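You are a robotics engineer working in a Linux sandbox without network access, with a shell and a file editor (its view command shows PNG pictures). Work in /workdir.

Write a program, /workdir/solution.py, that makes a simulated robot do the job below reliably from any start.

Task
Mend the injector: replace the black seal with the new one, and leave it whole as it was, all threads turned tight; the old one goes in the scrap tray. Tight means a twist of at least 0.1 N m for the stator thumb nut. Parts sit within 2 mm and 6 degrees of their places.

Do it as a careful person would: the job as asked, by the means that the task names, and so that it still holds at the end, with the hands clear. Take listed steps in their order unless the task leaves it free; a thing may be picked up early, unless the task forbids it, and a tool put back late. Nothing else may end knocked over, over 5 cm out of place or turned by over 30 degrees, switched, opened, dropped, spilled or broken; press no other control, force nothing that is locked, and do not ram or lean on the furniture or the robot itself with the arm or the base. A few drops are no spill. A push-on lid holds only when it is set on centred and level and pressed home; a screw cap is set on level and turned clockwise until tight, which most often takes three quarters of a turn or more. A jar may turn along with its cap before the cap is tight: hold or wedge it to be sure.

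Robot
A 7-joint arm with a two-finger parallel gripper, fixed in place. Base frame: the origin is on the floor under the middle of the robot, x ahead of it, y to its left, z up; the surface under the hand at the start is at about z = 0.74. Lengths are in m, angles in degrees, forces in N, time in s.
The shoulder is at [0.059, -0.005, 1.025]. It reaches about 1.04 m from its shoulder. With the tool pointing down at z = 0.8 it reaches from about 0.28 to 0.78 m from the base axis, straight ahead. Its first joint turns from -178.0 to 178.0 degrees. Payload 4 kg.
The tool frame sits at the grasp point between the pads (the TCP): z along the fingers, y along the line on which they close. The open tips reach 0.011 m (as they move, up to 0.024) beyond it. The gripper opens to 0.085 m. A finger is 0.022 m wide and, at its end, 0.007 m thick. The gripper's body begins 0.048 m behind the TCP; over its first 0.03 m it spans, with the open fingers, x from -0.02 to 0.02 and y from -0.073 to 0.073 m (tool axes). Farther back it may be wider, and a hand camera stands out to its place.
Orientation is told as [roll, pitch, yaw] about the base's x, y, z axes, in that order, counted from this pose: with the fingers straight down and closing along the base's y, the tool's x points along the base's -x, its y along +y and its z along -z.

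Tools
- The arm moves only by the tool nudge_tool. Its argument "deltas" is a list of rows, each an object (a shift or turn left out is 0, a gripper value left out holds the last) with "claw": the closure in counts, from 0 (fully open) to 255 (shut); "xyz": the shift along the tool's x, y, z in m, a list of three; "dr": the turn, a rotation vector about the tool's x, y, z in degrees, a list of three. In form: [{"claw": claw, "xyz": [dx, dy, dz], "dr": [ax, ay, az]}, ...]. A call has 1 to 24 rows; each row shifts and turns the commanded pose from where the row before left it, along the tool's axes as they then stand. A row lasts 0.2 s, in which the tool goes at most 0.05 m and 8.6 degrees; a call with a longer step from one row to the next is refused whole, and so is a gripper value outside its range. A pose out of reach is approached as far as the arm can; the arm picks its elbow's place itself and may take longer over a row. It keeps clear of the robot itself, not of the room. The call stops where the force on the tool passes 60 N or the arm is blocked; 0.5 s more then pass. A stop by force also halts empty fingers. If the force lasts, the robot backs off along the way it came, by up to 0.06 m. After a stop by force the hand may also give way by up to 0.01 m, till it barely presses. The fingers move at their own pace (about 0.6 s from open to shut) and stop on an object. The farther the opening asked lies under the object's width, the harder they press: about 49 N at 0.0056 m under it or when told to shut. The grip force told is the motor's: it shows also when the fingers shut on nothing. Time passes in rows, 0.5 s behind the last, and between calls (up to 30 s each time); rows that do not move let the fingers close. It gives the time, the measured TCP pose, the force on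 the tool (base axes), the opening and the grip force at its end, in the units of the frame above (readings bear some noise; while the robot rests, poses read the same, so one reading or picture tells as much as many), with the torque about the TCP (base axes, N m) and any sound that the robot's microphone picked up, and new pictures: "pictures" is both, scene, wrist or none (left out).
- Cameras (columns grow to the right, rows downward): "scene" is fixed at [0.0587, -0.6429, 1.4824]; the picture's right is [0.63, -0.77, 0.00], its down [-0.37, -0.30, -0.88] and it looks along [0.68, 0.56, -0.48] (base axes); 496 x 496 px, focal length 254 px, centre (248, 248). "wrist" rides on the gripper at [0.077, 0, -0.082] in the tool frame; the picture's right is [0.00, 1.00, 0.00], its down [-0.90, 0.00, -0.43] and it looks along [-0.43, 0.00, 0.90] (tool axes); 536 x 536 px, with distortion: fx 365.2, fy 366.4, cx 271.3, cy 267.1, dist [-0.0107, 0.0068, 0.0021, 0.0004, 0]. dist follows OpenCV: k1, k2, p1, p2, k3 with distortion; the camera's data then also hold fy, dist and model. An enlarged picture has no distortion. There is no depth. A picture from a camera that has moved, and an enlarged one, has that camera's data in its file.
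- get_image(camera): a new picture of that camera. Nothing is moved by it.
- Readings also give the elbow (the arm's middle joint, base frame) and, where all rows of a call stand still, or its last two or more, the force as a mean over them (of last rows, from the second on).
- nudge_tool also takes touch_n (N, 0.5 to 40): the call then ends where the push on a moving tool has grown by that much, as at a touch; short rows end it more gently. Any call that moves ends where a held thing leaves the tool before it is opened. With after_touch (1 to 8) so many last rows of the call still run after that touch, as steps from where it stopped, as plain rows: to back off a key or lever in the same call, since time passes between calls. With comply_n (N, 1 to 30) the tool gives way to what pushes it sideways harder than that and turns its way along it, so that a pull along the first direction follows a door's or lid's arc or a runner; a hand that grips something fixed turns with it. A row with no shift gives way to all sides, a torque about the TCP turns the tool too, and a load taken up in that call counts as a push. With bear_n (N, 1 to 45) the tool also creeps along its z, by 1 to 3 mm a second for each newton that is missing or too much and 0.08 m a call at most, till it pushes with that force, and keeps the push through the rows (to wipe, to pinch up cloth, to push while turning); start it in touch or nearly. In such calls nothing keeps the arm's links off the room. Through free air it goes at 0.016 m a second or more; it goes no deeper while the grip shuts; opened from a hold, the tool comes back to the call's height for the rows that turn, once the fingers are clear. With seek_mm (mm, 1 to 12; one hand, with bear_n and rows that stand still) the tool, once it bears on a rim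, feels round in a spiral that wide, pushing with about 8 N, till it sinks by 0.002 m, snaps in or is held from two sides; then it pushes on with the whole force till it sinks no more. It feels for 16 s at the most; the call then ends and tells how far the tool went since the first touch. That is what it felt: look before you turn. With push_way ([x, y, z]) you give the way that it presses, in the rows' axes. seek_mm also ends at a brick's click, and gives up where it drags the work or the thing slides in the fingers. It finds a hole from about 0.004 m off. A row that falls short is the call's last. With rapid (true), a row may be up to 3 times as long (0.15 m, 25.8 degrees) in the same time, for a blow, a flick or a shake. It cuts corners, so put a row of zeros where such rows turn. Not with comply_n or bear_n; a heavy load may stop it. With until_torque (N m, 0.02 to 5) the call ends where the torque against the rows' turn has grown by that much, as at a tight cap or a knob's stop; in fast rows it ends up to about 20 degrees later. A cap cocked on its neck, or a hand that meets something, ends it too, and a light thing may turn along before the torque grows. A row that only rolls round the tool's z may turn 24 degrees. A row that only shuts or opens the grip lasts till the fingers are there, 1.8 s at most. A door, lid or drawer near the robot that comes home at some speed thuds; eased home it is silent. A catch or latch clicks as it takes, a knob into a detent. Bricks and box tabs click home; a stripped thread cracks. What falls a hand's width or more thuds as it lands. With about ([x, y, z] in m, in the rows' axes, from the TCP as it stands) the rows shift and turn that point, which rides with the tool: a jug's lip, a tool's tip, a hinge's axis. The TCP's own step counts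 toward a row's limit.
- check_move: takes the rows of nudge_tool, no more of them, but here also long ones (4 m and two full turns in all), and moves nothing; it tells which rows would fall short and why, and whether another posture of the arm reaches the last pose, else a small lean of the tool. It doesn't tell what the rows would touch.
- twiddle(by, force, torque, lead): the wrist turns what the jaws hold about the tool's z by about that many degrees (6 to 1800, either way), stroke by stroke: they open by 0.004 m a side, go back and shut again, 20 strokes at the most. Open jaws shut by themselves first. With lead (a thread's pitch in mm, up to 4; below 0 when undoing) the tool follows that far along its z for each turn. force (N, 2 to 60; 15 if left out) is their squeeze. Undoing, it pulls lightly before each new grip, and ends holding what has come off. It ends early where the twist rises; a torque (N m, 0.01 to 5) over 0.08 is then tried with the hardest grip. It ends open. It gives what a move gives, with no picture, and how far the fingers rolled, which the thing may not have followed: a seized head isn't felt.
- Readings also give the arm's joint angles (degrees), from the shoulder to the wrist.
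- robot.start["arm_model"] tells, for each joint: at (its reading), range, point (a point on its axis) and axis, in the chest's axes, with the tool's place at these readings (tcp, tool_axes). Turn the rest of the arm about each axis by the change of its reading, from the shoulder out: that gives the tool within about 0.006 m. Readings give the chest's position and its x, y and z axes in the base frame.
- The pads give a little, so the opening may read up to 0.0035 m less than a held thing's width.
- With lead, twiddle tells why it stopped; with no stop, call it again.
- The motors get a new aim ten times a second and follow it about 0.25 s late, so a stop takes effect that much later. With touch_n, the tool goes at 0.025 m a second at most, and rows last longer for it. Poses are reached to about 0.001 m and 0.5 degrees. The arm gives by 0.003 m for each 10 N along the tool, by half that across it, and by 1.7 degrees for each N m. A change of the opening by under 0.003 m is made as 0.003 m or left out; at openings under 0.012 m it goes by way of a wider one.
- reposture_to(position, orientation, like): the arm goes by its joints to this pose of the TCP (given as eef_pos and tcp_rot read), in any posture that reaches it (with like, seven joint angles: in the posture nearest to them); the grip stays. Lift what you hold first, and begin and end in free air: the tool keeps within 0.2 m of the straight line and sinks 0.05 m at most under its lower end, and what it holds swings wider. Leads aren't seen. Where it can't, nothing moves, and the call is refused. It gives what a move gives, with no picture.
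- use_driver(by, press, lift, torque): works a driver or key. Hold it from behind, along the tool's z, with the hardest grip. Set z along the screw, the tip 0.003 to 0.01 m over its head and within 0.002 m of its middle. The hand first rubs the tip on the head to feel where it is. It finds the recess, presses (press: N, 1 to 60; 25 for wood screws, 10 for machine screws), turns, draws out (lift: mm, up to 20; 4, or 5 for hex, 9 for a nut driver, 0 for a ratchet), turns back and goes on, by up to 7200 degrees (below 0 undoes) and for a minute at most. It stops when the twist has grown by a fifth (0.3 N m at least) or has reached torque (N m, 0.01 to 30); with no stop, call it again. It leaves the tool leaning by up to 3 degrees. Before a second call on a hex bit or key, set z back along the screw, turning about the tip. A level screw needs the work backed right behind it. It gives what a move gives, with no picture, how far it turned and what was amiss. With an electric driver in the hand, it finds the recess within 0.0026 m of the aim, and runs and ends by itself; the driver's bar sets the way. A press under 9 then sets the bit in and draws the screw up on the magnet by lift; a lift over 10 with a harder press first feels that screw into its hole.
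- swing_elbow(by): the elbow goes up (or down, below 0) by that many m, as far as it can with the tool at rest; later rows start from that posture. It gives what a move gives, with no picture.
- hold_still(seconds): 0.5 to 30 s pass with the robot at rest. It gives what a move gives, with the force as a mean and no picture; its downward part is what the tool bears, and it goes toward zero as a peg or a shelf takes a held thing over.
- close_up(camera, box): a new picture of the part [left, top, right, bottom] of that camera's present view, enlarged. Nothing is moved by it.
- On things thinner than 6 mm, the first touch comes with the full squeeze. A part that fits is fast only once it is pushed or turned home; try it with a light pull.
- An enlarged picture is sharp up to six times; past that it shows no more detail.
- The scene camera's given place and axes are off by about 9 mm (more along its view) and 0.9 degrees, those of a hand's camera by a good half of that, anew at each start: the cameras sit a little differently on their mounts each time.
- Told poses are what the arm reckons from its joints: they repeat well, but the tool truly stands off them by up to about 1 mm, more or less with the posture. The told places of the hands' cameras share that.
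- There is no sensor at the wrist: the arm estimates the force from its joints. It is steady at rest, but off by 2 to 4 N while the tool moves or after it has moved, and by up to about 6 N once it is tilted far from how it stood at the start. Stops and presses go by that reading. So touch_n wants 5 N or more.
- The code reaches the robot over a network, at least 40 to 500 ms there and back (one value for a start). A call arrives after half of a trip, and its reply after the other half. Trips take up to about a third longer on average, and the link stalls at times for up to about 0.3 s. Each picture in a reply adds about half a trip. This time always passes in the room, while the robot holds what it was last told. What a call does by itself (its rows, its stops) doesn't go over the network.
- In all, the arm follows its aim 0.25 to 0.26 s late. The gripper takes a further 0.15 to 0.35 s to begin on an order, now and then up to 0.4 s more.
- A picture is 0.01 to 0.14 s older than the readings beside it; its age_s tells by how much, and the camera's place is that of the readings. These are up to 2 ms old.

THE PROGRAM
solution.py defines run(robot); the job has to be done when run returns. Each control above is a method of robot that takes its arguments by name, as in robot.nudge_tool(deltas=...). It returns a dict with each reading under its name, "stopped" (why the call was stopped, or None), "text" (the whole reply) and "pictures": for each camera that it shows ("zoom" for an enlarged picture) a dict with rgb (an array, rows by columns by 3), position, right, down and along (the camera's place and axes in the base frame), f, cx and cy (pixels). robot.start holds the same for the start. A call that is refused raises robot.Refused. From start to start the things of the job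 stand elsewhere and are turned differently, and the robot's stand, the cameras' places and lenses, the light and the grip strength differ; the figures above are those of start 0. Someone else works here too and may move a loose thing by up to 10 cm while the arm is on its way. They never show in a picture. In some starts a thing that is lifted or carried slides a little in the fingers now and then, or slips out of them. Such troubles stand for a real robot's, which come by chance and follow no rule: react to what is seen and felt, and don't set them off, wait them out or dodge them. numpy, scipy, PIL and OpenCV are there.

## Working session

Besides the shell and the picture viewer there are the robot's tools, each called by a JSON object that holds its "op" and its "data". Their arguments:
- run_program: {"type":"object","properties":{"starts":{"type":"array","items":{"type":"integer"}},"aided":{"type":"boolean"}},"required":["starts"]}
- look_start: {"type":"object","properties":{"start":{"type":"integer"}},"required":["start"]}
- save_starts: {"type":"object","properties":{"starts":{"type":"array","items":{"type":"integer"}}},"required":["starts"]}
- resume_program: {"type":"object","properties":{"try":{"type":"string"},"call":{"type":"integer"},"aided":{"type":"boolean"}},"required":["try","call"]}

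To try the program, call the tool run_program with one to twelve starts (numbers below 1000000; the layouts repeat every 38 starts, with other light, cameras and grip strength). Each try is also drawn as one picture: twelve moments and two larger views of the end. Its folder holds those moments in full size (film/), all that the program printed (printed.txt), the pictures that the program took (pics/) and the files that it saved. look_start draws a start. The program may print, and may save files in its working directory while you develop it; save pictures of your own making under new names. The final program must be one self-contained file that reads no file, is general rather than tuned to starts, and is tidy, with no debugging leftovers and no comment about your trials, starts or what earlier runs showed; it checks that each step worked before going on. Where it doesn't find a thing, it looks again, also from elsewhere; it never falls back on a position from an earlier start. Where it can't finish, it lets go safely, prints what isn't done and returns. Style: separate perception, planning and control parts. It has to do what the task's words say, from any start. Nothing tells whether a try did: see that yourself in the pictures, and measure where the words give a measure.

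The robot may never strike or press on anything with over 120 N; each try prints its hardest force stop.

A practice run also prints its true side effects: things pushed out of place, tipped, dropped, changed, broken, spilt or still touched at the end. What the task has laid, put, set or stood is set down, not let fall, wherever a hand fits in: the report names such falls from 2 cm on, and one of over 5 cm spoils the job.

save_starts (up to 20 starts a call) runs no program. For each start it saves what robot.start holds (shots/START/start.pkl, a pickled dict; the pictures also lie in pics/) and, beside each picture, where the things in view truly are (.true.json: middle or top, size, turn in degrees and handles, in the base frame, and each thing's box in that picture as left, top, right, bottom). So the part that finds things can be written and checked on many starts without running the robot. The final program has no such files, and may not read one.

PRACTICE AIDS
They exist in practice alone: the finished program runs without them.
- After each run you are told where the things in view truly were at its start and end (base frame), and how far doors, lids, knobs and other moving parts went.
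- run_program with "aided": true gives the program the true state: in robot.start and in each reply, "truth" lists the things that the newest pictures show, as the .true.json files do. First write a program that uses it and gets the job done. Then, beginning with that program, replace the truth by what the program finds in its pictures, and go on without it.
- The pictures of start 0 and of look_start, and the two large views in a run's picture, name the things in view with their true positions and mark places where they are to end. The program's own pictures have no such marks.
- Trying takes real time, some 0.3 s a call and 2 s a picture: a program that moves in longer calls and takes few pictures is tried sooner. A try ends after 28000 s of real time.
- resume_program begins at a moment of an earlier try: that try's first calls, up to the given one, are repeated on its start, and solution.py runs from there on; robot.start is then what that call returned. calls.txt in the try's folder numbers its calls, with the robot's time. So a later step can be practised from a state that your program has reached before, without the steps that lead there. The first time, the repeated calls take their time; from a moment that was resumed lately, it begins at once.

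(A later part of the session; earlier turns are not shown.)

View /workdir/dev/a.png

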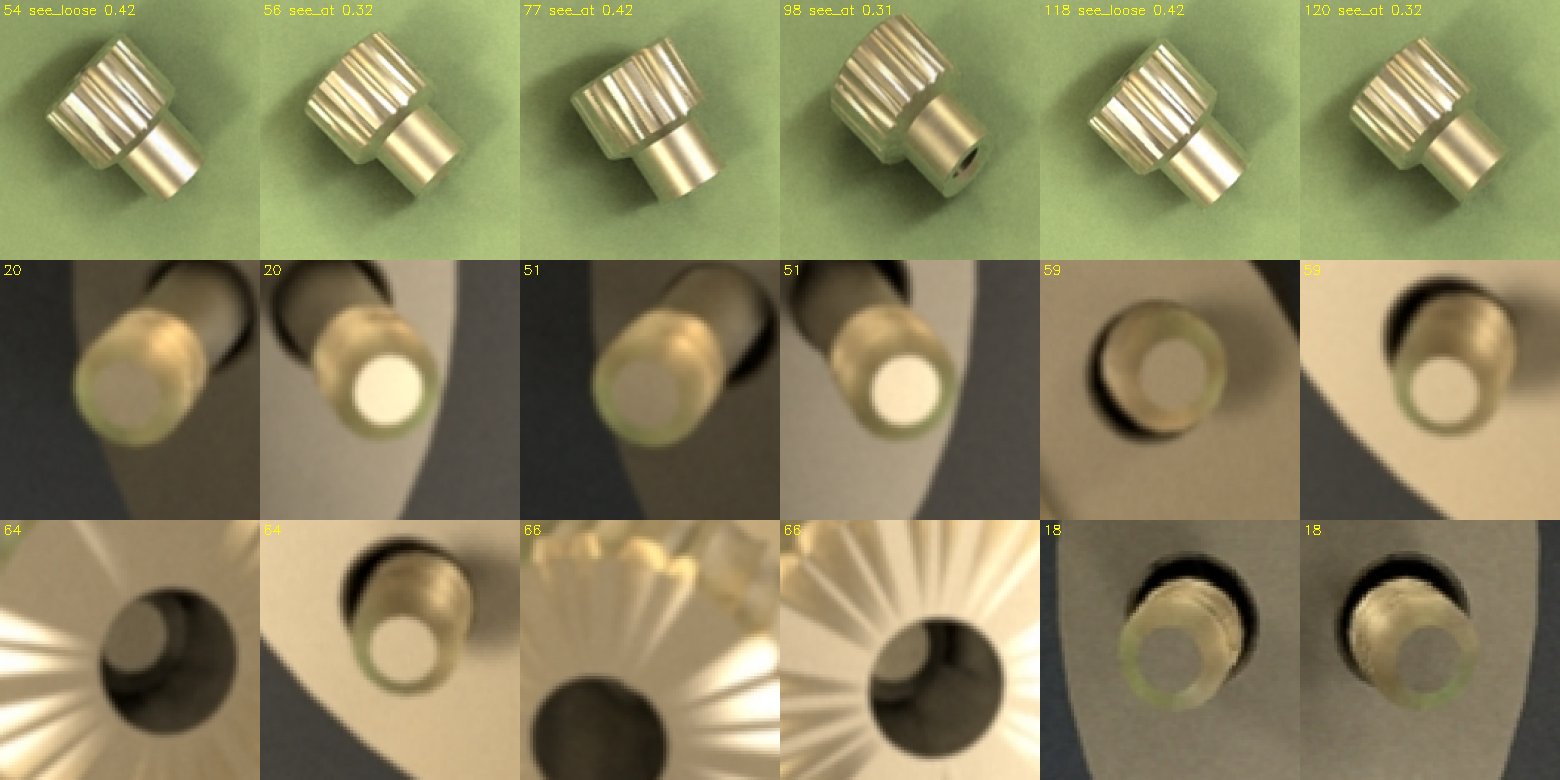

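```bash
cd /workdir && ls && wc -l src/* && cat build.sh && cat src/a_geometry.py src/b_vision.py
```

```text
build.sh
dev
old
pics
runs
shots
solution.py
src
start0
  103 src/a_geometry.py
  202 src/b_vision.py
  101 src/c_bench.py
  137 src/d_parts.py
   99 src/e_planning.py
  194 src/f_control.py
  190 src/g_eyes.py
  222 src/h_hands.py
  108 src/i_job.py
  101 src/z_dev.py
 1457 total
#!/bin/bash
cd /workdir; cat src/[a-y]_*.py > solution.py
if [ "$1" != final ]; then cat src/z_dev.py >> solution.py; echo "$1" >> solution.py; fi
python3 -c "import ast;ast.parse(open('solution.py').read())"
"""Replaces the rotor seal of an injector valve and puts the valve together again.

Parts of this file: geometry, perception, planning, control, and the job itself.
Lengths are in m, angles in degrees, poses are 4 x 4 matrices in the base frame.
"""
from collections import namedtuple
from functools import partial

import cv2
import numpy as np
from scipy import ndimage
from scipy.optimize import least_squares
from scipy.spatial.transform import Rotation

# ======================================================================================
# Geometry
# ======================================================================================

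MM = 0.001
UP = np.array([0.0, 0.0, 1.0])
BENCH_Z = 0.74
TOOL_DOWN = np.diag([-1.0, 1.0, -1.0])
CAMERA_MOUNT = np.array([0.077, 0.0, -0.082])
FULL_GAP = 0.085


class Trouble(Exception):
    """A step did not work out."""


class Slipped(Trouble):
    """The held part has left the fingers."""


def wrap(angle, period=360.0):
    return (angle + period / 2) % period - period / 2


def azimuth(vector):
    return np.degrees(np.arctan2(vector[1], vector[0]))


def heading(angle):
    return np.array([np.cos(np.radians(angle)), np.sin(np.radians(angle)), 0.0])


def turn(rotation_vector):
    return Rotation.from_rotvec(rotation_vector, degrees=True).as_matrix()


def frame(position=(0, 0, 0), axes=np.eye(3)):
    pose = np.eye(4)
    pose[:3, :3], pose[:3, 3] = axes, position
    return pose


def upright(position, yaw=0.0):
    return frame(position, turn([0, 0, yaw]))


def tool_pose(position, yaw, pitch=0.0, roll=0.0):
    lean = Rotation.from_euler("xyz", [roll, pitch, yaw], degrees=True)
    return frame(position, lean.as_matrix() @ TOOL_DOWN)


def tool_angles(pose):
    return Rotation.from_matrix(pose[:3, :3] @ TOOL_DOWN).as_euler("xyz", degrees=True)


def shifted(pose, shift):
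    return frame(pose[:3, 3] + shift, pose[:3, :3])


def place(pose, points):
    return np.asarray(points, float) @ pose[:3, :3].T + pose[:3, 3]


def origin(pose):
    return pose[:3, 3].copy()


def yaw_of(pose):
    return azimuth(pose[:3, 0])


def tilt_of(pose):
    return np.degrees(np.arccos(np.clip(pose[2, 2], -1, 1)))


def apart(a, b):
    """Level distance of two points."""
    return float(np.hypot(a[0] - b[0], a[1] - b[1]))


def at_height(point, z):
    return np.array([point[0], point[1], z])


def mm(*values):
    return np.array(values, float) * MM


inverse = np.linalg.inv


# ======================================================================================
# Perception: pictures, maps and edges
# ======================================================================================

class View:
    """A picture with the pose and lens of its camera."""

    def __init__(self, picture, correction=np.eye(4), bias=np.zeros(3)):
        axes = np.column_stack([picture["right"], picture["down"], picture["along"]])
        self.told = frame(np.asarray(picture["position"]) - bias,
                          Rotation.from_matrix(axes).as_matrix())
        self.pose = self.told @ correction
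        self.rgb = np.asarray(picture["rgb"], np.float32)
        self.focal = np.array([picture["f"], picture.get("fy", picture["f"])])
        self.centre = np.array([picture["cx"], picture["cy"]]) - 0.5
        self.dist = picture.get("dist")

    def project(self, points, pose=None):
        pose = self.pose if pose is None else pose
        local = (np.asarray(points, float) - pose[:3, 3]) @ pose[:3, :3]
        flat = np.clip(local[..., :2] / np.maximum(local[..., 2:], 1e-4), -3, 3)
        if self.dist is not None:
            k1, k2, p1, p2 = self.dist[:4]
            x, y = flat[..., 0], flat[..., 1]
            r2 = x * x + y * y
            gain = 1 + k1 * r2 + k2 * r2 * r2
            flat = np.stack([x * gain + 2 * p1 * x * y + p2 * (r2 + 2 * x * x),
                             y * gain + 2 * p2 * x * y + p1 * (r2 + 2 * y * y)], -1)
        return flat * self.focal + self.centre

    def pixel_size(self, point):
        return (point - origin(self.pose)) @ self.pose[:3, 2] / self.focal[0]

    def shows(self, pixels, margin=1):
        height, width = self.rgb.shape[:2]
        return ((pixels >= margin) & (pixels < np.array([width, height]) - 1 - margin)).all(-1)

    def sample(self, pixels, blur=0.0):
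        image = cv2.GaussianBlur(self.rgb, (0, 0), blur) if blur > 0.3 else self.rgb
        return cv2.remap(image, pixels.astype(np.float32), None, cv2.INTER_LINEAR,
                         borderMode=cv2.BORDER_REPLICATE)


class Grid:
    """A square of cells in the x-y plane of a pose; rows run along y, columns along x."""

    def __init__(self, pose, half, cell):
        self.pose, self.cell, self.count = pose, cell, int(round(half / cell))
        steps = np.arange(-self.count, self.count + 1) * cell
        x, y = np.meshgrid(steps, steps)
        self.local = np.stack([x, y, np.zeros_like(x)], -1)

    def points(self, height=0.0):
        return place(self.pose, self.local + height * UP)

    def point(self, index):
        return place(self.pose, self.local[tuple(index)])

    def paint(self, view, height=0.0):
        """The picture laid onto the plane, and which cells it covers."""
        pixels = view.project(self.points(height))
        blur = 0.4 * self.cell / abs(view.pixel_size(origin(self.pose)))
        return view.sample(pixels, min(blur, 4.0)), view.shows(pixels)


def peak(score):
    return np.unravel_index(np.argmax(score), score.shape)


def correlate(image, kernel):
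    return cv2.filter2D(image.astype(np.float32), -1, kernel.astype(np.float32),
                        borderType=cv2.BORDER_CONSTANT)


# A circular edge of a part: its middle and radius in the part's frame; "dark" where it is
# darker inside; "near" where only the side that faces the camera can be seen.
Edge = namedtuple("Edge", "middle radius dark near", defaults=(False, False))


def circle_scores(image, covered, radius, dark):
    """For each cell, how well a circle of that many cells around it lies on edges (0 to 1)."""
    smooth = np.log(cv2.GaussianBlur(image, (0, 0), 1.1) + 12.0)
    gx = cv2.Sobel(smooth, cv2.CV_32F, 1, 0) / 8 * covered[..., None]
    gy = cv2.Sobel(smooth, cv2.CV_32F, 0, 1) / 8 * covered[..., None]
    span = np.arange(-int(radius + 3), int(radius + 3) + 1)
    x, y = np.meshgrid(span, span)
    band = np.exp(-0.5 * ((np.hypot(x, y) - radius) / 0.7) ** 2)
    band /= band.sum()
    angle = np.arctan2(y, x)
    if dark:
        gx, gy = gx.mean(-1), gy.mean(-1)
        norm = np.hypot(gx, gy) + 0.04
        return correlate(gx / norm, band * np.cos(angle)) + correlate(gy / norm, band * np.sin(angle))
    norm = (gx * gx + gy * gy).mean(-1) + 0.015 ** 2
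    return (correlate((gx * gx - gy * gy).mean(-1) / norm, band * np.cos(2 * angle))
            + correlate((2 * gx * gy).mean(-1) / norm, band * np.sin(2 * angle)))


def search_edges(view, edges, guess, spread, yaws, cell):
    """The pose in the guess's plane, within spread, at which the edges match best; its score."""
    edges = [edge for edge in edges if not edge.near]
    extent = max(np.hypot(*edge.middle[:2]) + edge.radius for edge in edges)
    grid = Grid(guess, spread + extent + 4 * cell, cell)
    maps = {}
    for edge in edges:
        key = (edge.middle[2], edge.radius, edge.dark)
        if key not in maps:
            maps[key] = circle_scores(*grid.paint(view, edge.middle[2]), edge.radius / cell, edge.dark)
    allowed = np.linalg.norm(grid.local, axis=-1) <= spread + cell
    best_score, best_pose = -np.inf, guess
    for yaw in yaws:
        total = 0.0
        for edge in edges:
            dx, dy, _ = turn([0, 0, yaw]) @ edge.middle / cell
            scores = maps[edge.middle[2], edge.radius, edge.dark]
            total = total + cv2.warpAffine(scores, np.float32([[1, 0, -dx], [0, 1, -dy]]), scores.shape)
        total = np.where(allowed, total / len(edges), -1.0)
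        index = peak(total)
        if total[index] > best_score:
            best_score, best_pose = float(total[index]), guess @ upright(grid.local[index], yaw)
    return best_pose, best_score


def edge_points(view, edges, pose):
    """Points along the edges in the part's frame: place, outward way, and number of their edge."""
    eye = place(inverse(pose), origin(view.pose))
    points, outward, owner = [], [], []
    for number, edge in enumerate(edges):
        count = int(np.clip(edge.radius / MM * 6, 28, 120))
        ways = np.array([heading(angle) for angle in np.arange(count) * 360 / count])
        rim = edge.middle + edge.radius * ways
        sight = (eye - rim) / np.linalg.norm(eye - rim, axis=1, keepdims=True)
        keep = (sight * ways).sum(1) > 0.1 if edge.near else np.ones(count, bool)
        points.append(rim[keep])
        outward.append(ways[keep])
        owner.append(np.full(keep.sum(), number))
    return np.vstack(points), np.vstack(outward), np.concatenate(owner)


def trace_edges(view, pose, points, outward, dark, reach):
    """Finds the edge across each point, within reach: its pixel, its normal and its weight."""
    pixels = view.project(place(pose, points))
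    along = view.project(place(pose, points + 1e-4 * np.cross(UP, outward))) - pixels
    normals = along[:, ::-1] * [1, -1] / np.maximum(np.linalg.norm(along, axis=1, keepdims=True), 1e-9)
    away = view.project(place(pose, points + 1e-4 * outward)) - pixels
    normals *= np.where((normals * away).sum(1) < 0, -1, 1)[:, None]
    width = max(2.5, reach / view.pixel_size(origin(pose)))
    offsets = np.arange(-np.ceil(width) - 2, np.ceil(width) + 2.1, 0.5)
    profiles = view.sample(pixels[:, None] + offsets[:, None] * normals[:, None], 1.0)
    slope = np.gradient(profiles, 0.5, axis=1)
    strength = np.where(dark[:, None], np.maximum(slope.mean(-1), 0), np.sqrt((slope ** 2).mean(-1)))
    contrast = strength / (profiles.mean(-1) + 25)
    inner = strength[:, 1:-1]
    crest = (inner >= strength[:, :-2]) & (inner > strength[:, 2:]) & (np.abs(offsets[1:-1]) <= width)
    merit = np.tanh(contrast[:, 1:-1] / 0.06) * crest * np.exp(-0.7 * (offsets[1:-1] / width) ** 2)
    rows, best = np.arange(len(points)), merit.argmax(1) + 1
    before, at, after = (strength[rows, best + k] for k in (-1, 0, 1))
    exact = offsets[best] + 0.25 * np.clip((after - before) / (2 * at - before - after + 1e-6), -1, 1)
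    weights = np.clip((contrast[rows, best] - 0.008) / 0.025, 0, 1) * (merit.max(1) > 0)
    return pixels + exact[:, None] * normals, normals, weights * view.shows(pixels, 3)


Fit = namedtuple("Fit", "pose support")
SLIDING = np.array([10 * MM, 10 * MM, 0.0, 0.0, 0.0, 20.0])
STANDING = np.array([10 * MM, 10 * MM, 3 * MM, 0.0, 0.0, 20.0])
FLOATING = np.array([10 * MM, 10 * MM, 10 * MM, 10.0, 10.0, 20.0])


def fit_edges(view, edges, guess, freedom, reach=0.8 * MM):
    """Refines a pose until the part's edges lie on those of the picture.

    freedom tells how far the pose may be off along and about its own axes. The support is
    the share of each edge that was found where the fitted pose puts it.
    """
    def posed(values):
        step = np.zeros(6)
        step[freedom > 0] = values * freedom[freedom > 0]
        return guess @ frame(step[:3], turn(step[3:]))

    values = np.zeros((freedom > 0).sum())
    size = view.pixel_size(origin(guess))
    for width in reach * np.array([1.0, 1.0, 0.6, 0.4, 0.3]):
        points, outward, owner = edge_points(view, edges, posed(values))
        dark = np.array([edge.dark for edge in edges])[owner]
        found, normals, weights = trace_edges(view, posed(values), points, outward, dark, width)

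        def misses(trial):
            return ((view.project(place(posed(trial), points)) - found) * normals).sum(1)

        scale = max(0.5, 0.25 * width / size)
        for _ in range(5):
            miss = misses(values)
            slopes = np.column_stack([(misses(values + 1e-4 * unit) - miss) / 1e-4
                                      for unit in np.eye(len(values))])
            trust = weights / (1 + (miss / scale) ** 2) ** 2 / 4
            values = values - np.linalg.solve(slopes.T @ (trust[:, None] * slopes) + np.eye(len(values)),
                                              slopes.T @ (trust * miss) + values)
    good = weights * (np.abs(misses(values)) < max(1.2, 0.12 * MM / size))
    support = np.array([good[owner == n].sum() / max(1, (owner == n).sum()) for n in range(len(edges))])
    return Fit(posed(values), support)
```

```bash
cd /workdir && cat src/c_bench.py src/d_parts.py src/e_planning.py
```

```text
# ======================================================================================
# Perception: the bench and the large things on it
# ======================================================================================

UNSEEN, BARE, DARK, RED, OTHER = range(5)
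Slab = namedtuple("Slab", "name colour size")
VALVE_PLATE = Slab("valve's plate", DARK, (0.13, 0.10))
SEAL_BOARD = Slab("new seal's board", DARK, (0.09, 0.09))
SCRAP_TRAY = Slab("scrap tray", RED, (0.11, 0.09))


def colour_classes(image):
    """Sorts colours into the bench's green, the plates' dark grey, the tray's red and others."""
    red, green, blue = np.moveaxis(image + 4.0, -1, 0)
    bare = (green > 0.985 * red) & (green > 1.22 * blue) & (green > 45)
    level = np.median(green[bare]) if bare.any() else 160.0
    classes = np.full(green.shape, OTHER, np.uint8)
    classes[(green < 0.55 * level) & (green < 1.3 * blue) & (red < 1.45 * blue)] = DARK
    classes[bare] = BARE
    classes[(red > 1.9 * green) & (red > 1.9 * blue) & (red > 60)] = RED
    return classes


def past_fingers(view, points, gap):
    """Which points the hand's camera sees without the fingers or their load in the way."""
    local = place(inverse(view.told), points)
    sideways, low = local[..., 0] / local[..., 2], local[..., 1] / local[..., 2]
    if gap < FULL_GAP - 5 * MM:
        return low < -0.05
    return (low < 0.115) | ((np.abs(sideways) < 0.26) & (low < 0.55))


class BenchMap:
    """What lies where on the bench; later pictures overwrite earlier ones."""

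    def __init__(self, middle=(0.3, 0.15), half=0.85, cell=4 * MM):
        self.grid = Grid(upright(at_height(middle, BENCH_Z)), half, cell)
        self.points = self.grid.points()
        self.classes = np.full(self.points.shape[:2], UNSEEN, np.uint8)

    def add(self, view, gap=None, height=0.010):
        """Enters a picture; for one of the hand's camera, gap tells how the fingers stand."""
        points = self.points + height * UP
        pixels = view.project(points)
        covered = view.shows(pixels) & (True if gap is None else past_fingers(view, points, gap))
        self.classes[covered] = colour_classes(view.sample(pixels, 0.8)[covered])

    def distance_to(self, point):
        return np.linalg.norm(self.points[..., :2] - point[:2], axis=-1)

    def find(self, slab, near=None, avoid=None, least=0.55):
        """The pose of a rectangle of that colour with bare bench around it, or None."""
        allowed = (self.distance_to(np.zeros(3)) < 0.95) & (self.classes != UNSEEN)
        if near is not None:
            allowed &= self.distance_to(near) < 0.16
        if avoid is not None:
            allowed &= self.distance_to(avoid) > 0.08
        if not allowed.any():
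            return None
        count = int(0.11 / self.grid.cell)
        window = tuple(slice(max(0, i.min() - count), i.max() + count) for i in np.nonzero(allowed))
        coloured, bare, other = (1.0 * (self.classes[window] == c) for c in (slab.colour, BARE, OTHER))
        x, y = np.meshgrid(*[np.arange(-count, count + 1) * self.grid.cell] * 2)
        best_score, best_pose = least, None
        for yaw in range(0, 90 if slab.size[0] == slab.size[1] else 180, 10):
            c, s, _ = heading(yaw)
            outside = np.maximum(np.abs(c * x + s * y) - slab.size[0] / 2,
                                 np.abs(c * y - s * x) - slab.size[1] / 2)
            inner = (outside < -2 * MM) & (outside > -16 * MM)
            outer = (outside > 4 * MM) & (outside < 18 * MM)
            filled = np.maximum(correlate(coloured + 0.5 * other - 0.5 * bare, inner / inner.sum()), 0)
            score = filled * (0.4 + 0.6 * correlate(bare - coloured, outer / outer.sum())) * allowed[window]
            index = peak(score)
            if score[index] > best_score:
                best_score, best_pose = score[index], upright(self.points[window][index], yaw)
        return best_pose

    def share(self, colour, point, inner, outer):
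        """How much of a ring around a point has that colour."""
        distance = self.distance_to(point)
        return np.mean(self.classes[(distance >= inner) & (distance <= outer)] == colour)

    def clearance(self):
        """For each cell, how far it is to anything but bare bench."""
        taken = ndimage.binary_opening(self.classes != BARE, np.ones((2, 2)))
        return ndimage.distance_transform_edt(~taken) * self.grid.cell

    def spots(self, near, within):
        """Places that cover whatever lies on the bench near a point, small and near things first."""
        taken = ndimage.binary_opening(self.classes > BARE, np.ones((2, 2)))
        labels = ndimage.label(taken)[0]
        area = np.bincount(labels.ravel())[labels] * self.grid.cell ** 2
        cost = self.distance_to(near) + 10 * area
        left = taken & (area < 0.04) & (self.distance_to(near) < within)
        while left.any():
            first = peak(-np.where(left, cost, np.inf))
            spot = self.points[left & (self.distance_to(self.points[first]) < 0.035)].mean(0)
            left &= self.distance_to(spot) > 0.036
            yield spot


# ======================================================================================
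# Perception: the parts of the valve
# ======================================================================================

def rim(radius, z, near=False):
    return [Edge(mm(0, 0, z), radius * MM, False, near)]


def circles(radius, z, places, dark=False):
    return [Edge(mm(x, y, z), radius * MM, dark) for x, y in places]


def moved(edges, pose):
    return [edge._replace(middle=place(pose, edge.middle)) for edge in edges]


# A part's frame lies in the middle of its underside, with x along the line of its two holes.
# face: the edges that show when it is mounted; foot: its lowest point; tips: how high up its
# side the fingertips should end; keyed: whether its turn matters. The stand's frame lies on
# top of the valve's body, with x along the line of the studs.
Part = namedtuple("Part", "name face edges width height foot tips keyed")
STUD_PLACES = [(-21, 0), (21, 0)]
PORT_PLACES = [(5.3, 5.3), (5.3, -5.3), (-5.3, 5.3), (-5.3, -5.3)]

HEAD_FACE = circles(2.0, 18, PORT_PLACES, dark=True) + rim(12.0, 18) + rim(27.5, 15)
RING_FACE = rim(10.1, 18) + rim(27.5, 18)
SEAL_FACE = circles(2.0, 9, [(-8, 0), (8, 0)], dark=True) + rim(12.5, 9)
NUT_FACE = rim(2.84, 22)
BODY_FACE = rim(27.0, 0) + rim(27.5, -0.5)
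ROTOR_FACE = rim(11.2, 6) + rim(12.2, 5.4) + circles(0.6, 11, [(0, -8), (0, 8)])
STUD_FACE = rim(1.5, 8)

HEAD = Part("stator head", HEAD_FACE, HEAD_FACE + circles(3.0, 15, STUD_PLACES) + rim(27.5, 0, True),
            *mm(55, 18, -3, 3), True)
RING = Part("stator ring", RING_FACE, RING_FACE + circles(3.0, 18, STUD_PLACES) + rim(27.5, 0, True),
            *mm(55, 18, 0, 3), True)
NEW_SEAL = Part("new seal", SEAL_FACE, SEAL_FACE + rim(12.5, 0, True), *mm(25, 9, 0, -3), True)
OLD_SEAL = NEW_SEAL._replace(name="black seal", tips=-2 * MM)
NUT = Part("thumb nut", NUT_FACE, NUT_FACE + rim(8.5, 21) + rim(5.5, 0, True), *mm(17, 22, 0, 6), False)

BODY_Z = BENCH_Z + 62 * MM
PEDESTAL_Z = BENCH_Z + 15 * MM
TRAY_FLOOR_Z = BENCH_Z + 4 * MM
PEDESTAL_HEIGHT, ROTOR_HEIGHT, PIN_TOP, STUD_TOP, VALVE_TOP = mm(7, 6, 11, 41, 55)


class Item:
    """One part: its seat in the stand's frame, and where it is now."""

    def __init__(self, part, seat, entry, mounted=True):
        self.part, self.seat, self.mounted = part, seat, mounted
        self.entry = entry - seat[2, 3]     # how far it slides over its pins or studs
        self.pose = None                    # where it was last seen lying loose
        self.room = 0.0                     # free depth beside it, under its foot
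        self.held = None                    # its pose in the tool's frame while it is carried
        self.undone = 0.0                   # how far a nut is turned back from tight


class World:
    """What is known of the bench and the things of the job."""

    def __init__(self):
        self.bench = BenchMap()
        self.stand = self.tray = None
        self.old_seal = Item(OLD_SEAL, upright(ROTOR_HEIGHT * UP, 90), PIN_TOP)
        self.new_seal = Item(NEW_SEAL, self.old_seal.seat, PIN_TOP, mounted=False)
        self.old_seal.room, self.new_seal.room = ROTOR_HEIGHT, PEDESTAL_HEIGHT
        self.ring = Item(RING, frame(), STUD_TOP)
        self.head = Item(HEAD, frame(mm(0, 0, 18)), STUD_TOP)
        self.nuts = [Item(NUT, frame(mm(x, y, 33)), STUD_TOP) for x, y in STUD_PLACES]
        self.items = [self.old_seal, self.new_seal, self.ring, self.head] + self.nuts

    @property
    def carried(self):
        return next((item for item in self.items if item.held is not None), None)

    def seat_of(self, item):
        return self.stand @ item.seat

    def loose_places(self, but=None):
        return [origin(item.pose) for item in self.items
                if item is not but and item.pose is not None and not item.mounted and item.held is None]

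    def stud_edges(self):
        return [moved(NUT_FACE if nut.mounted else STUD_FACE, nut.seat)[0] for nut in self.nuts]

    def valve_edges(self):
        """The edges that the valve shows from above, as it is assembled now."""
        stack = [item for item in (self.old_seal, self.new_seal, self.ring, self.head) if item.mounted]
        edges = moved(stack[-1].part.face, stack[-1].seat) if stack else ROTOR_FACE
        return edges + ([] if self.ring.mounted else BODY_FACE) + self.stud_edges()


def locate(view, edges, guess, spread, freedom=STANDING, yaw_spread=0, heights=(0.0,)):
    """The pose of a thing with those edges near the guess, or None if the picture doesn't show it."""
    cell = max(0.25 * MM, spread / 120, 0.9 * view.pixel_size(origin(guess)))
    yaws = np.arange(-yaw_spread, yaw_spread + 0.1, 3.0)
    tries = [search_edges(view, edges, guess @ frame(z * UP), spread, yaws, cell) for z in heights]
    pose, score = max(tries, key=lambda found: found[1])
    fit = fit_edges(view, edges, pose, freedom * [1, 1, 1, 1, 1, yaw_spread > 0], max(0.8 * MM, 2 * cell))
    return fit.pose if score > 0.33 and fit.support.mean() > 0.5 else None


def locate_stand(view, world, guess, spread, yaw_spread):
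    """The stand's pose; the studs have the last word, since the parts on them have some play."""
    stand = locate(view, world.valve_edges(), guess, spread, SLIDING, yaw_spread)
    if stand is None:
        return None
    by_studs = fit_edges(view, world.stud_edges(), stand, SLIDING, 0.7 * MM)
    agrees = apart(origin(by_studs.pose), origin(stand)) < 1.0 * MM
    return by_studs.pose if agrees and by_studs.support.min() > 0.7 else stand


def calibrate_camera(sightings):
    """The true place of the camera on its mount, from views of the stand.

    Each sighting is a view and the stand's pose as fitted in it. Returns the correction
    to the told camera pose, the stand's pose, and the largest remaining miss.
    """
    marks = mm([25, 0, 33], [-25, 0, 33], [0, 25, 33], [0, -25, 33])
    first = sightings[0][1]
    seen = [(view.told, place(inverse(view.pose) @ pose, marks)) for view, pose in sightings]

    def unpack(x):
        return frame(x[:3] * MM, turn(x[3:6])), upright(origin(first) + x[6:9] * MM, yaw_of(first) + x[9])

    def misses(x):
        correction, stand = unpack(x)
        return np.array([place(told @ correction, local) - place(stand, marks) for told, local in seen]) / MM

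    def costs(x):
        return np.r_[misses(x).ravel() / 0.3, x[:3] / 6, x[3:6] / 0.6, (unpack(x)[1][2, 3] - BODY_Z) / (0.7 * MM)]

    best = least_squares(costs, np.zeros(10)).x
    return *unpack(best), np.abs(misses(best)).max() * MM


# ======================================================================================
# Planning
# ======================================================================================

SHOULDER = np.array([0.059, -0.005, 1.025])
ARM_SPAN = 0.7345
HAND_LENGTH = 0.3095
FINGER_HALF_WIDTH = 11 * MM
CLEAR_Z = BODY_Z + VALVE_TOP + 12 * MM


def tip_reach(gap):
    """How far the fingertips reach beyond the TCP at an opening."""
    return np.sqrt(0.0571 ** 2 - (0.0376 - (FULL_GAP - gap) / 2) ** 2) - 0.0331


def easy_yaw(point):
    """The tool's yaw that leaves the wrist in the middle of its range."""
    return azimuth(point - SHOULDER) + 180


def twist_of(pose):
    """How far a tool pose is turned from the easy yaw."""
    return wrap(tool_angles(pose)[2] - easy_yaw(origin(pose)))


def grip_yaw(world, item, pose):
    """The tool's yaw that closes the fingers along a part's holes, easy here and at its seat."""
    def strain(quarter):
        return max(abs(wrap(yaw_of(p) + quarter - easy_yaw(origin(p)))) for p in (pose, world.seat_of(item)))

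    return yaw_of(pose) + min((90, -90), key=strain) if item.part.keyed else easy_yaw(origin(pose))


def safe_height(world):
    """The TCP's height at which the fingers and their load pass over the valve."""
    item = world.carried
    return CLEAR_Z + max(tip_reach(0.0), 0.0 if item is None else item.held[2, 3] - item.part.foot)


def within_reach(pose, spare=4 * MM):
    """A tool pose, leant about the fingertips just as far as the arm needs to get there."""
    pivot = place(pose, [0, 0, 18 * MM])
    axis = heading(easy_yaw(pivot) + 90)
    for lean in np.arange(0, 50, 0.1):
        leant = frame(pivot, turn(lean * axis)) @ shifted(pose, -pivot)
        if np.linalg.norm(place(leant, [0, 0, -HAND_LENGTH]) - SHOULDER) < ARM_SPAN - spare:
            return leant
    raise Trouble("a place is out of reach")


def viewpoint(point, yaw, z, ahead):
    """An upright tool pose at height z, with a point that far towards the camera's side."""
    return within_reach(tool_pose(at_height(point + ahead * heading(yaw), z), yaw), 10 * MM)


def overlook(point, distance, inward=0.0):
    """A tool pose whose camera looks straight down on a point from that distance."""
    yaw = easy_yaw(point)
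    leaning = tool_pose([0, 0, 0], yaw, 25)
    camera = point + distance * UP + inward * heading(yaw)
    return within_reach(shifted(leaning, camera - place(leaning, CAMERA_MOUNT)), 20 * MM)


def grip_pose(item, pose, yaw):
    """The tool's pose to grip a part from above, with the fingertips clear of what it stands on."""
    part, reach = item.part, tip_reach(item.part.width)
    tool = within_reach(tool_pose(origin(pose) + (part.tips + reach) * UP, yaw), 6 * MM)
    corners = [[x, y, reach] for x in (-FINGER_HALF_WIDTH, FINGER_HALF_WIDTH)
               for y in (-part.width / 2, part.width / 2)]
    floor = pose[2, 3] + part.foot - item.room + 1 * MM
    return shifted(tool, max(0.0, floor - place(tool, corners)[:, 2].min()) * UP)


def lean_of(tool):
    return 180 - tilt_of(tool)


def holding_pose(held, position, yaw):
    """The tool's pose, at about that yaw, that brings a held part upright to a position."""
    tool = inverse(held)
    return upright(position, yaw - tool_angles(tool)[2]) @ tool


def parking_spot(world, item):
    """A bare, well reachable place on the bench near the valve."""
    bench = world.bench
    room = bench.clearance()
    for other in world.loose_places(but=item):
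        room = np.minimum(room, bench.distance_to(other) - 0.035)
    reach, way = bench.distance_to(SHOULDER), bench.distance_to(origin(world.stand))
    cost = way + 2 * np.maximum(0.09 - room, 0) + 1.5 * np.maximum(np.abs(reach - 0.53) - 0.09, 0)
    cost[(room < 0.06) | (way < 0.15) | (reach < 0.34) | (reach > 0.68)] = np.inf
    index = peak(-cost)
    if np.isinf(cost[index]):
        raise Trouble("no free place on the bench")
    return bench.points[index]
```

```bash
cd /workdir && cat src/f_control.py src/g_eyes.py
```

```text
# ======================================================================================
# Control: the arm and its camera
# ======================================================================================

ROWS_PER_CALL = 24
TURN_PER_ROW = 8.0
ROLL_PER_ROW = 23.8


def claw_row(gap):
    return {"claw": int(np.clip(round(255 * (1 - gap / FULL_GAP)), 0, 255))}


def plunge_row(depth):
    return {"xyz": [0.0, 0.0, float(depth)]}


class Arm:
    """Moves the tool and keeps track of the pose that is commanded."""

    def __init__(self, robot):
        self.robot = robot
        self.adopt(robot.start)

    def adopt(self, reading):
        self.reading = reading
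        self.aim = self.pose

    @property
    def pose(self):
        roll, pitch, yaw = self.reading["tcp_rot"]
        return tool_pose(self.reading["eef_pos"], yaw, pitch, roll)

    @property
    def gap(self):
        return self.reading["finger_gap"]

    @property
    def twist(self):
        """How far the tool is turned from the easy yaw, counted the way the wrist went."""
        wrist = self.reading["joint angles"][6]
        return wrist + wrap(twist_of(self.aim) - wrist)

    def send(self, rows, **options):
        """Runs the rows; tells whether the touch or torque that was asked for ended them."""
        for first in range(0, len(rows), ROWS_PER_CALL):
            batch = rows[first:first + ROWS_PER_CALL]
            start = self.aim
            self.reading = self.robot.nudge_tool(deltas=batch, **options)
            for row in batch:
                self.aim = self.aim @ frame(row.get("xyz", [0, 0, 0]), turn(row.get("dr", [0, 0, 0])))
            stopped = self.reading["stopped"] or ""
            way = origin(self.aim) - origin(start)
            if "row's line" in stopped and np.linalg.norm(way) > 0.1 * MM:
                done = (origin(self.pose) - origin(start)) @ way / (way @ way)
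                self.aim = shifted(self.aim, (done - 1) * way)
            elif stopped or any(key.startswith("out of reach") for key in self.reading):
                self.aim = self.pose
                if not stopped:
                    return False
            if "left the tool" in stopped:
                raise Slipped("a part slipped from the fingers")
            if stopped and "asked" not in stopped:
                raise Trouble("the arm was " + stopped)
            if stopped:
                return True
        return False

    def rows_to(self, target, step):
        """Rows to a pose, swinging round the shoulder and keeping the wrist within its range."""
        start, end = origin(self.aim) - SHOULDER, origin(target) - SHOULDER
        swing = wrap(azimuth(end) - azimuth(start))
        shift = turn([0, 0, -swing]) @ end - start
        angles = tool_angles(self.aim)
        change = tool_angles(target) - angles
        change[2] = twist_of(target) - self.twist + swing
        length = np.hypot(np.linalg.norm(shift), np.radians(swing) * max(apart(start, UP), apart(end, UP)))
        count = int(np.ceil(max(length / step, np.abs(change).sum() / TURN_PER_ROW, 1)))
        rows, last = [], self.aim
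        for share in np.arange(1, count + 1) / count:
            roll, pitch, yaw = angles + share * change
            position = SHOULDER + turn([0, 0, share * swing]) @ (start + share * shift)
            pose = within_reach(tool_pose(position, yaw, pitch, roll), 2 * MM)
            hop = inverse(last) @ pose
            rows.append({"xyz": origin(hop).tolist(),
                         "dr": Rotation.from_matrix(hop[:3, :3]).as_rotvec(degrees=True).tolist()})
            last = pose
        return rows

    def roll_rows(self, twist, about=None):
        """Rows that roll the tool to that twist of the wrist, about its z or a parallel through a point."""
        angle = self.twist - twist
        count = max(1, int(np.ceil(abs(angle) / (ROLL_PER_ROW if about is None else TURN_PER_ROW))))
        row = {"dr": [0.0, 0.0, angle / count]}
        if about is not None:
            row["xyz"] = (about - turn(row["dr"]) @ about).tolist()
        return [row] * count

    def move(self, target, step=0.03, gap=None, **options):
        rows = self.rows_to(target, step)
        if gap is not None:
            rows[0].update(claw_row(gap))
        return self.send(rows, **options)

    def rise(self, distance, step=0.02, **options):
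        return self.move(shifted(self.aim, distance * UP), step, **options)

    def lower(self, distance, force):
        """Goes straight down by at most that distance; tells whether it touched something."""
        return self.rise(-distance, 0.004, touch_n=force)

    def travel(self, target, height, gap=None):
        """Goes to a pose by way of a safe height."""
        if self.aim[2, 3] < height - 2 * MM:
            self.rise(height - self.aim[2, 3])
        over = shifted(target, max(0.0, height - target[2, 3]) * UP)
        self.move(over, gap=gap)
        if over[2, 3] > target[2, 3] + 0.1 * MM and self.move(target, 0.02, touch_n=12):
            raise Trouble("something is in the hand's way")

    def settle(self, target, tolerance):
        """Corrects the command until the tool stands at the target, in free air."""
        for _ in range(7):
            miss = origin(target) - origin(self.pose)
            askew = Rotation.from_matrix(target[:3, :3] @ self.pose[:3, :3].T).as_rotvec(degrees=True)
            if np.hypot(*miss[:2]) < tolerance and abs(miss[2]) < 1 * MM and np.linalg.norm(askew) < 0.9:
                return
            if np.linalg.norm(miss) > 12 * MM:
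                break
            gain = 1.0 if np.linalg.norm(miss) > 2 * MM else 0.6
            axes = turn(0.6 * askew * (np.linalg.norm(askew) > 0.6)) @ self.aim[:3, :3]
            self.move(frame(origin(self.aim) + gain * miss, axes), 0.01)
        if np.linalg.norm(origin(target) - origin(self.pose)) > 2 * MM:
            raise Trouble("the arm does not get to its place")

    def grip(self, gap):
        self.send([claw_row(gap)])

    def holds(self, part):
        return part.width - 4 * MM < self.gap < part.width + 3 * MM and self.reading["grasp_force"] > 10

    def rest(self):
        self.adopt(self.robot.hold_still(seconds=1))

    def twiddle(self, **options):
        """Turns what is between the fingers; returns why that ended."""
        self.adopt(self.robot.twiddle(**options))
        return self.reading["stopped"] or ""

    def untwist(self):
        """Brings the arm into a plain posture, with the camera on the far side of the hand."""
        yaw = easy_yaw(origin(self.pose))
        target = tool_pose(at_height(SHOULDER - 0.42 * heading(yaw), 1.08), yaw, 25)
        try:
            self.adopt(self.robot.reposture_to(position=origin(target).tolist(),
                                               orientation=tool_angles(target).tolist(),
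                                               like=[wrap(yaw - 180), 15, 0, 85, 0, 55, 0]))
        except self.robot.Refused:
            self.move(target)


class Camera:
    """Takes pictures with the hand's camera, in the same frame as the arm's readings."""

    def __init__(self, robot, arm):
        self.robot, self.arm = robot, arm
        self.correction = np.eye(4)
        self.lens = View(robot.start["pictures"]["wrist"])
        self.mount = frame(CAMERA_MOUNT, (inverse(arm.pose) @ self.lens.told)[:3, :3])
        self.offsets = []

    def view_of(self, picture):
        self.offsets.append(picture["position"] - place(self.arm.pose, CAMERA_MOUNT))
        return View(picture, self.correction, np.median(self.offsets[-15:], axis=0))

    def wide(self):
        return self.view_of(self.robot.get_image(camera="wrist")["pictures"]["wrist"])

    def zoom(self, point, size):
        """An enlarged view of a square of that size around a point."""
        pose = self.arm.pose @ self.mount @ self.correction
        height, width = self.lens.rgb.shape[:2]
        depth = max((point - origin(pose)) @ pose[:3, 2], 0.05)
        half = np.clip(self.lens.focal[0] * size / 2 / depth, width / 12, min(width, height) / 2)
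        u, v = np.clip(self.lens.project(point, pose), half, [width - half, height - half])
        box = [int(u - half), int(v - half), int(u + half), int(v + half)]
        return self.view_of(self.robot.close_up(camera="wrist", box=box)["pictures"]["zoom"])

    def tool_in(self, view):
        """The tool's pose at the moment of a picture."""
        pose = self.arm.pose
        return shifted(pose, origin(view.told) - place(pose, CAMERA_MOUNT))


# ======================================================================================
# Control: looking
# ======================================================================================

SWEEP = [0.6 * heading(angle) for angle in (30, 65, 100, -5, -40, 135, -75)]
FACING = -80.0      # about the turn from its bearing at which a thing faces the robot
SEARCH_LEVELS = mm(0, 8, 16)


class Eyes:
    """Finds the things of the job, bringing the hand's camera to where it can see them."""

    def __init__(self, robot, arm, world):
        self.arm, self.world = arm, world
        self.camera = Camera(robot, arm)
        self.scene = View(robot.start["pictures"]["scene"])

    def map_bench(self):
        self.world.bench.add(self.camera.wide(), self.arm.gap)

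    def overlook(self, point):
        """Maps the bench around a point from high up."""
        gap = None if self.world.carried else FULL_GAP
        self.arm.travel(overlook(at_height(point, BENCH_Z), 0.44, 0.09), 1.0, gap)
        self.map_bench()

    def hover(self, point, yaw, ahead, gap=None):
        """Goes to the safe height, with a point that far towards the camera's side."""
        height = safe_height(self.world)
        self.arm.travel(viewpoint(point, yaw, height, ahead), height, gap)

    def find_slab(self, slab, hint, avoid=None):
        """The pose of a plate or tray, looked for at the hint first and then all over the bench."""
        for point in ([] if hint is None else [origin(hint)]) + SWEEP:
            self.overlook(point)
            pose = self.world.bench.find(slab, avoid=avoid)
            if pose is not None and apart(origin(pose), point) > 0.09:
                self.overlook(origin(pose))
                pose = self.world.bench.find(slab, origin(pose), avoid)
            if pose is not None:
                return pose
        raise Trouble("the %s is not to be seen" % slab.name)

    def survey(self):
        """Finds the tray, the valve and the new seal's board."""
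        world = self.world
        glimpse = BenchMap(cell=6 * MM)
        glimpse.add(self.scene)
        self.arm.untwist()
        world.tray = self.find_slab(SCRAP_TRAY, glimpse.find(SCRAP_TRAY, least=0.3))
        plate = world.bench.find(VALVE_PLATE)
        self.find_plate(glimpse.find(VALVE_PLATE, least=0.3) if plate is None else plate)
        board = world.bench.find(SEAL_BOARD, avoid=origin(world.stand))
        if board is None:
            board = self.find_slab(SEAL_BOARD, None, origin(world.stand))
        world.new_seal.pose = upright(at_height(origin(board), PEDESTAL_Z), azimuth(origin(board)) + FACING + 90)
        self.calibrate()

    def find_plate(self, hint):
        """Fixes the stand's pose roughly, by its base plate."""
        world, plate = self.world, self.find_slab(VALVE_PLATE, hint)
        before = world.stand
        if before is None:
            before = upright(BODY_Z * UP, azimuth(origin(plate)) + FACING)
        yaw = yaw_of(before) + wrap(yaw_of(plate) - yaw_of(before), 180)
        world.stand = upright(at_height(origin(plate), before[2, 3]), yaw)

    def calibrate(self):
        """Looks at the valve from four sides, which tells how the camera sits on the hand."""
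        world, stand, sightings = self.world, self.world.stand, []
        for swing in (None, 80, 0, -80):
            top = place(stand, 43 * MM * UP)
            if swing is None:
                self.arm.travel(overlook(top, 0.17), safe_height(world))
                view = self.camera.zoom(top, 0.12)
                stand = locate(view, world.valve_edges(), stand, 0.025, FLOATING, 24, mm(-8, 0, 8))
            else:
                self.arm.move(viewpoint(top, easy_yaw(top) + swing, safe_height(world) + 0.012, 0.035))
                view = self.camera.zoom(top, 0.09)
                stand = locate(view, world.valve_edges(), stand, 0.014, FLOATING, 6)
            if stand is None:
                raise Trouble("the valve is not on its plate")
            sightings.append((view, stand))
            stand = upright(place(stand, 33 * MM * UP) - 33 * MM * UP, yaw_of(stand))
        correction, stand, miss = calibrate_camera(sightings)
        if miss > 1 * MM:
            raise Trouble("the views of the valve disagree")
        self.camera.correction, world.stand = correction, stand

    def view_valve(self, yaw, ahead, size, gap=None):
        top = place(self.world.stand, 25 * MM * UP)
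        self.hover(top, yaw, ahead, gap)
        return self.camera.zoom(top, size)

    def see_valve(self, yaw, gap=None):
        """Fixes the stand's pose anew, with the tool turned as for the work to come."""
        world = self.world
        stand = locate_stand(self.view_valve(yaw, 0.055, 0.085, gap), world, world.stand, 6 * MM, 6)
        if stand is not None:
            world.stand = stand
            return
        self.find_plate(world.stand)
        for twist in (0, 70, -70):
            view = self.view_valve(easy_yaw(origin(world.stand)) + twist, 0.06, 0.13)
            stand = locate_stand(view, world, world.stand, 0.025, 24)
            if stand is not None:
                world.stand = stand
                raise Trouble("the valve had to be found again")
        raise Trouble("the valve does not look as it should")

    def sits(self, item):
        """Whether a part lies level on its seat."""
        seat = self.world.seat_of(item)
        view = self.view_valve(grip_yaw(self.world, item, seat), 0.035, 0.08)
        pose = locate(view, item.part.face, seat, 3 * MM, FLOATING, 6 * item.part.keyed)
        if pose is None:
            return False
        middle = item.part.height * UP
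        off = place(inverse(seat) @ pose, middle) - middle
        return np.hypot(*off[:2]) < 2.5 * MM and abs(off[2]) < 3.5 * MM and tilt_of(pose) < 6

    def see_loose(self, item, spread, yaw_spread):
        """Looks from where the hand stands for a part near its last place; tells whether it is there."""
        part = item.part
        view = self.camera.zoom(place(item.pose, part.height * UP), part.width + 2 * spread + 0.015)
        pose = locate(view, part.edges, item.pose, spread, STANDING, yaw_spread * part.keyed)
        if pose is None or any(apart(origin(pose), other) < 0.012 for other in self.world.loose_places(but=item)):
            return False
        if pose[2, 3] < item.pose[2, 3] - 5 * MM:
            item.room = 0.0
        item.pose = pose
        return True

    def find(self, item):
        """Finds a part that is neither mounted nor carried: where it was last, else all around."""
        world = self.world
        if apart(origin(item.pose), origin(world.seat_of(item))) < 0.03 and self.sits(item):
            item.mounted = True
            return
        self.hover(origin(item.pose), grip_yaw(world, item, item.pose), 0.04, item.part.width + 0.014)
        if self.see_loose(item, 0.035, 90):
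            return
        last = item.pose
        for aside in ([0, 0, 0], 0.13 * heading(azimuth(origin(last)) + 90), -0.13 * heading(azimuth(origin(last)))):
            self.overlook(origin(last) + aside)
            for spot in list(world.bench.spots(origin(last), 0.3))[:20]:
                if self.see_at(item, spot, yaw_of(last)):
                    self.hover(origin(item.pose), grip_yaw(world, item, item.pose), 0.04, item.part.width + 0.014)
                    if self.see_loose(item, 0.012, 9):
                        return
                    self.overlook(origin(last) + aside)
        item.pose = last
        raise Trouble("the %s is not to be seen" % item.part.name)

    def see_at(self, item, spot, yaw):
        """Looks from high up for a part that stands around a spot; tells whether it is there."""
        part = item.part
        guess = upright(at_height(spot, BENCH_Z - part.foot), yaw)
        view = self.camera.zoom(place(guess, part.height * UP), part.width + 0.1)
        pose = locate(view, part.edges, guess, 0.04, STANDING, 90 * part.keyed, SEARCH_LEVELS)
        others = self.world.loose_places(but=item) + [origin(self.world.stand)]
        if pose is None or any(apart(origin(pose), other) < 0.03 for other in others):
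            return False
        item.pose = pose
        return True

    def see_held(self, item):
        """Measures how the carried part sits in the fingers; tells whether that worked."""
        part = item.part
        view = self.camera.zoom(place(self.arm.pose @ item.held, 0.6 * part.height * UP), part.width + 0.024)
        tool = self.camera.tool_in(view)
        pose = locate(view, part.edges, tool @ item.held, 6 * MM, FLOATING, 12 * part.keyed)
        if pose is not None:
            item.held = inverse(tool) @ pose
        return pose is not None

    def ground_is(self, colour, point, radius, yaw):
        """Whether the ground around a point has that colour throughout."""
        self.hover(point, yaw, 0.06)
        self.map_bench()
        return self.world.bench.share(colour, point, 0.0, radius) > 0.97

    def lies_in_tray(self, item):
        """Whether a seal shows as a dark disc on the tray's red."""
        point, bench = origin(item.pose), self.world.bench
        self.hover(point, tool_angles(self.arm.aim)[2], 0.06)
        self.map_bench()
        return bench.share(RED, point, 0.0, 0.008) < 0.3 and bench.share(RED, point, 0.019, 0.027) > 0.6
```

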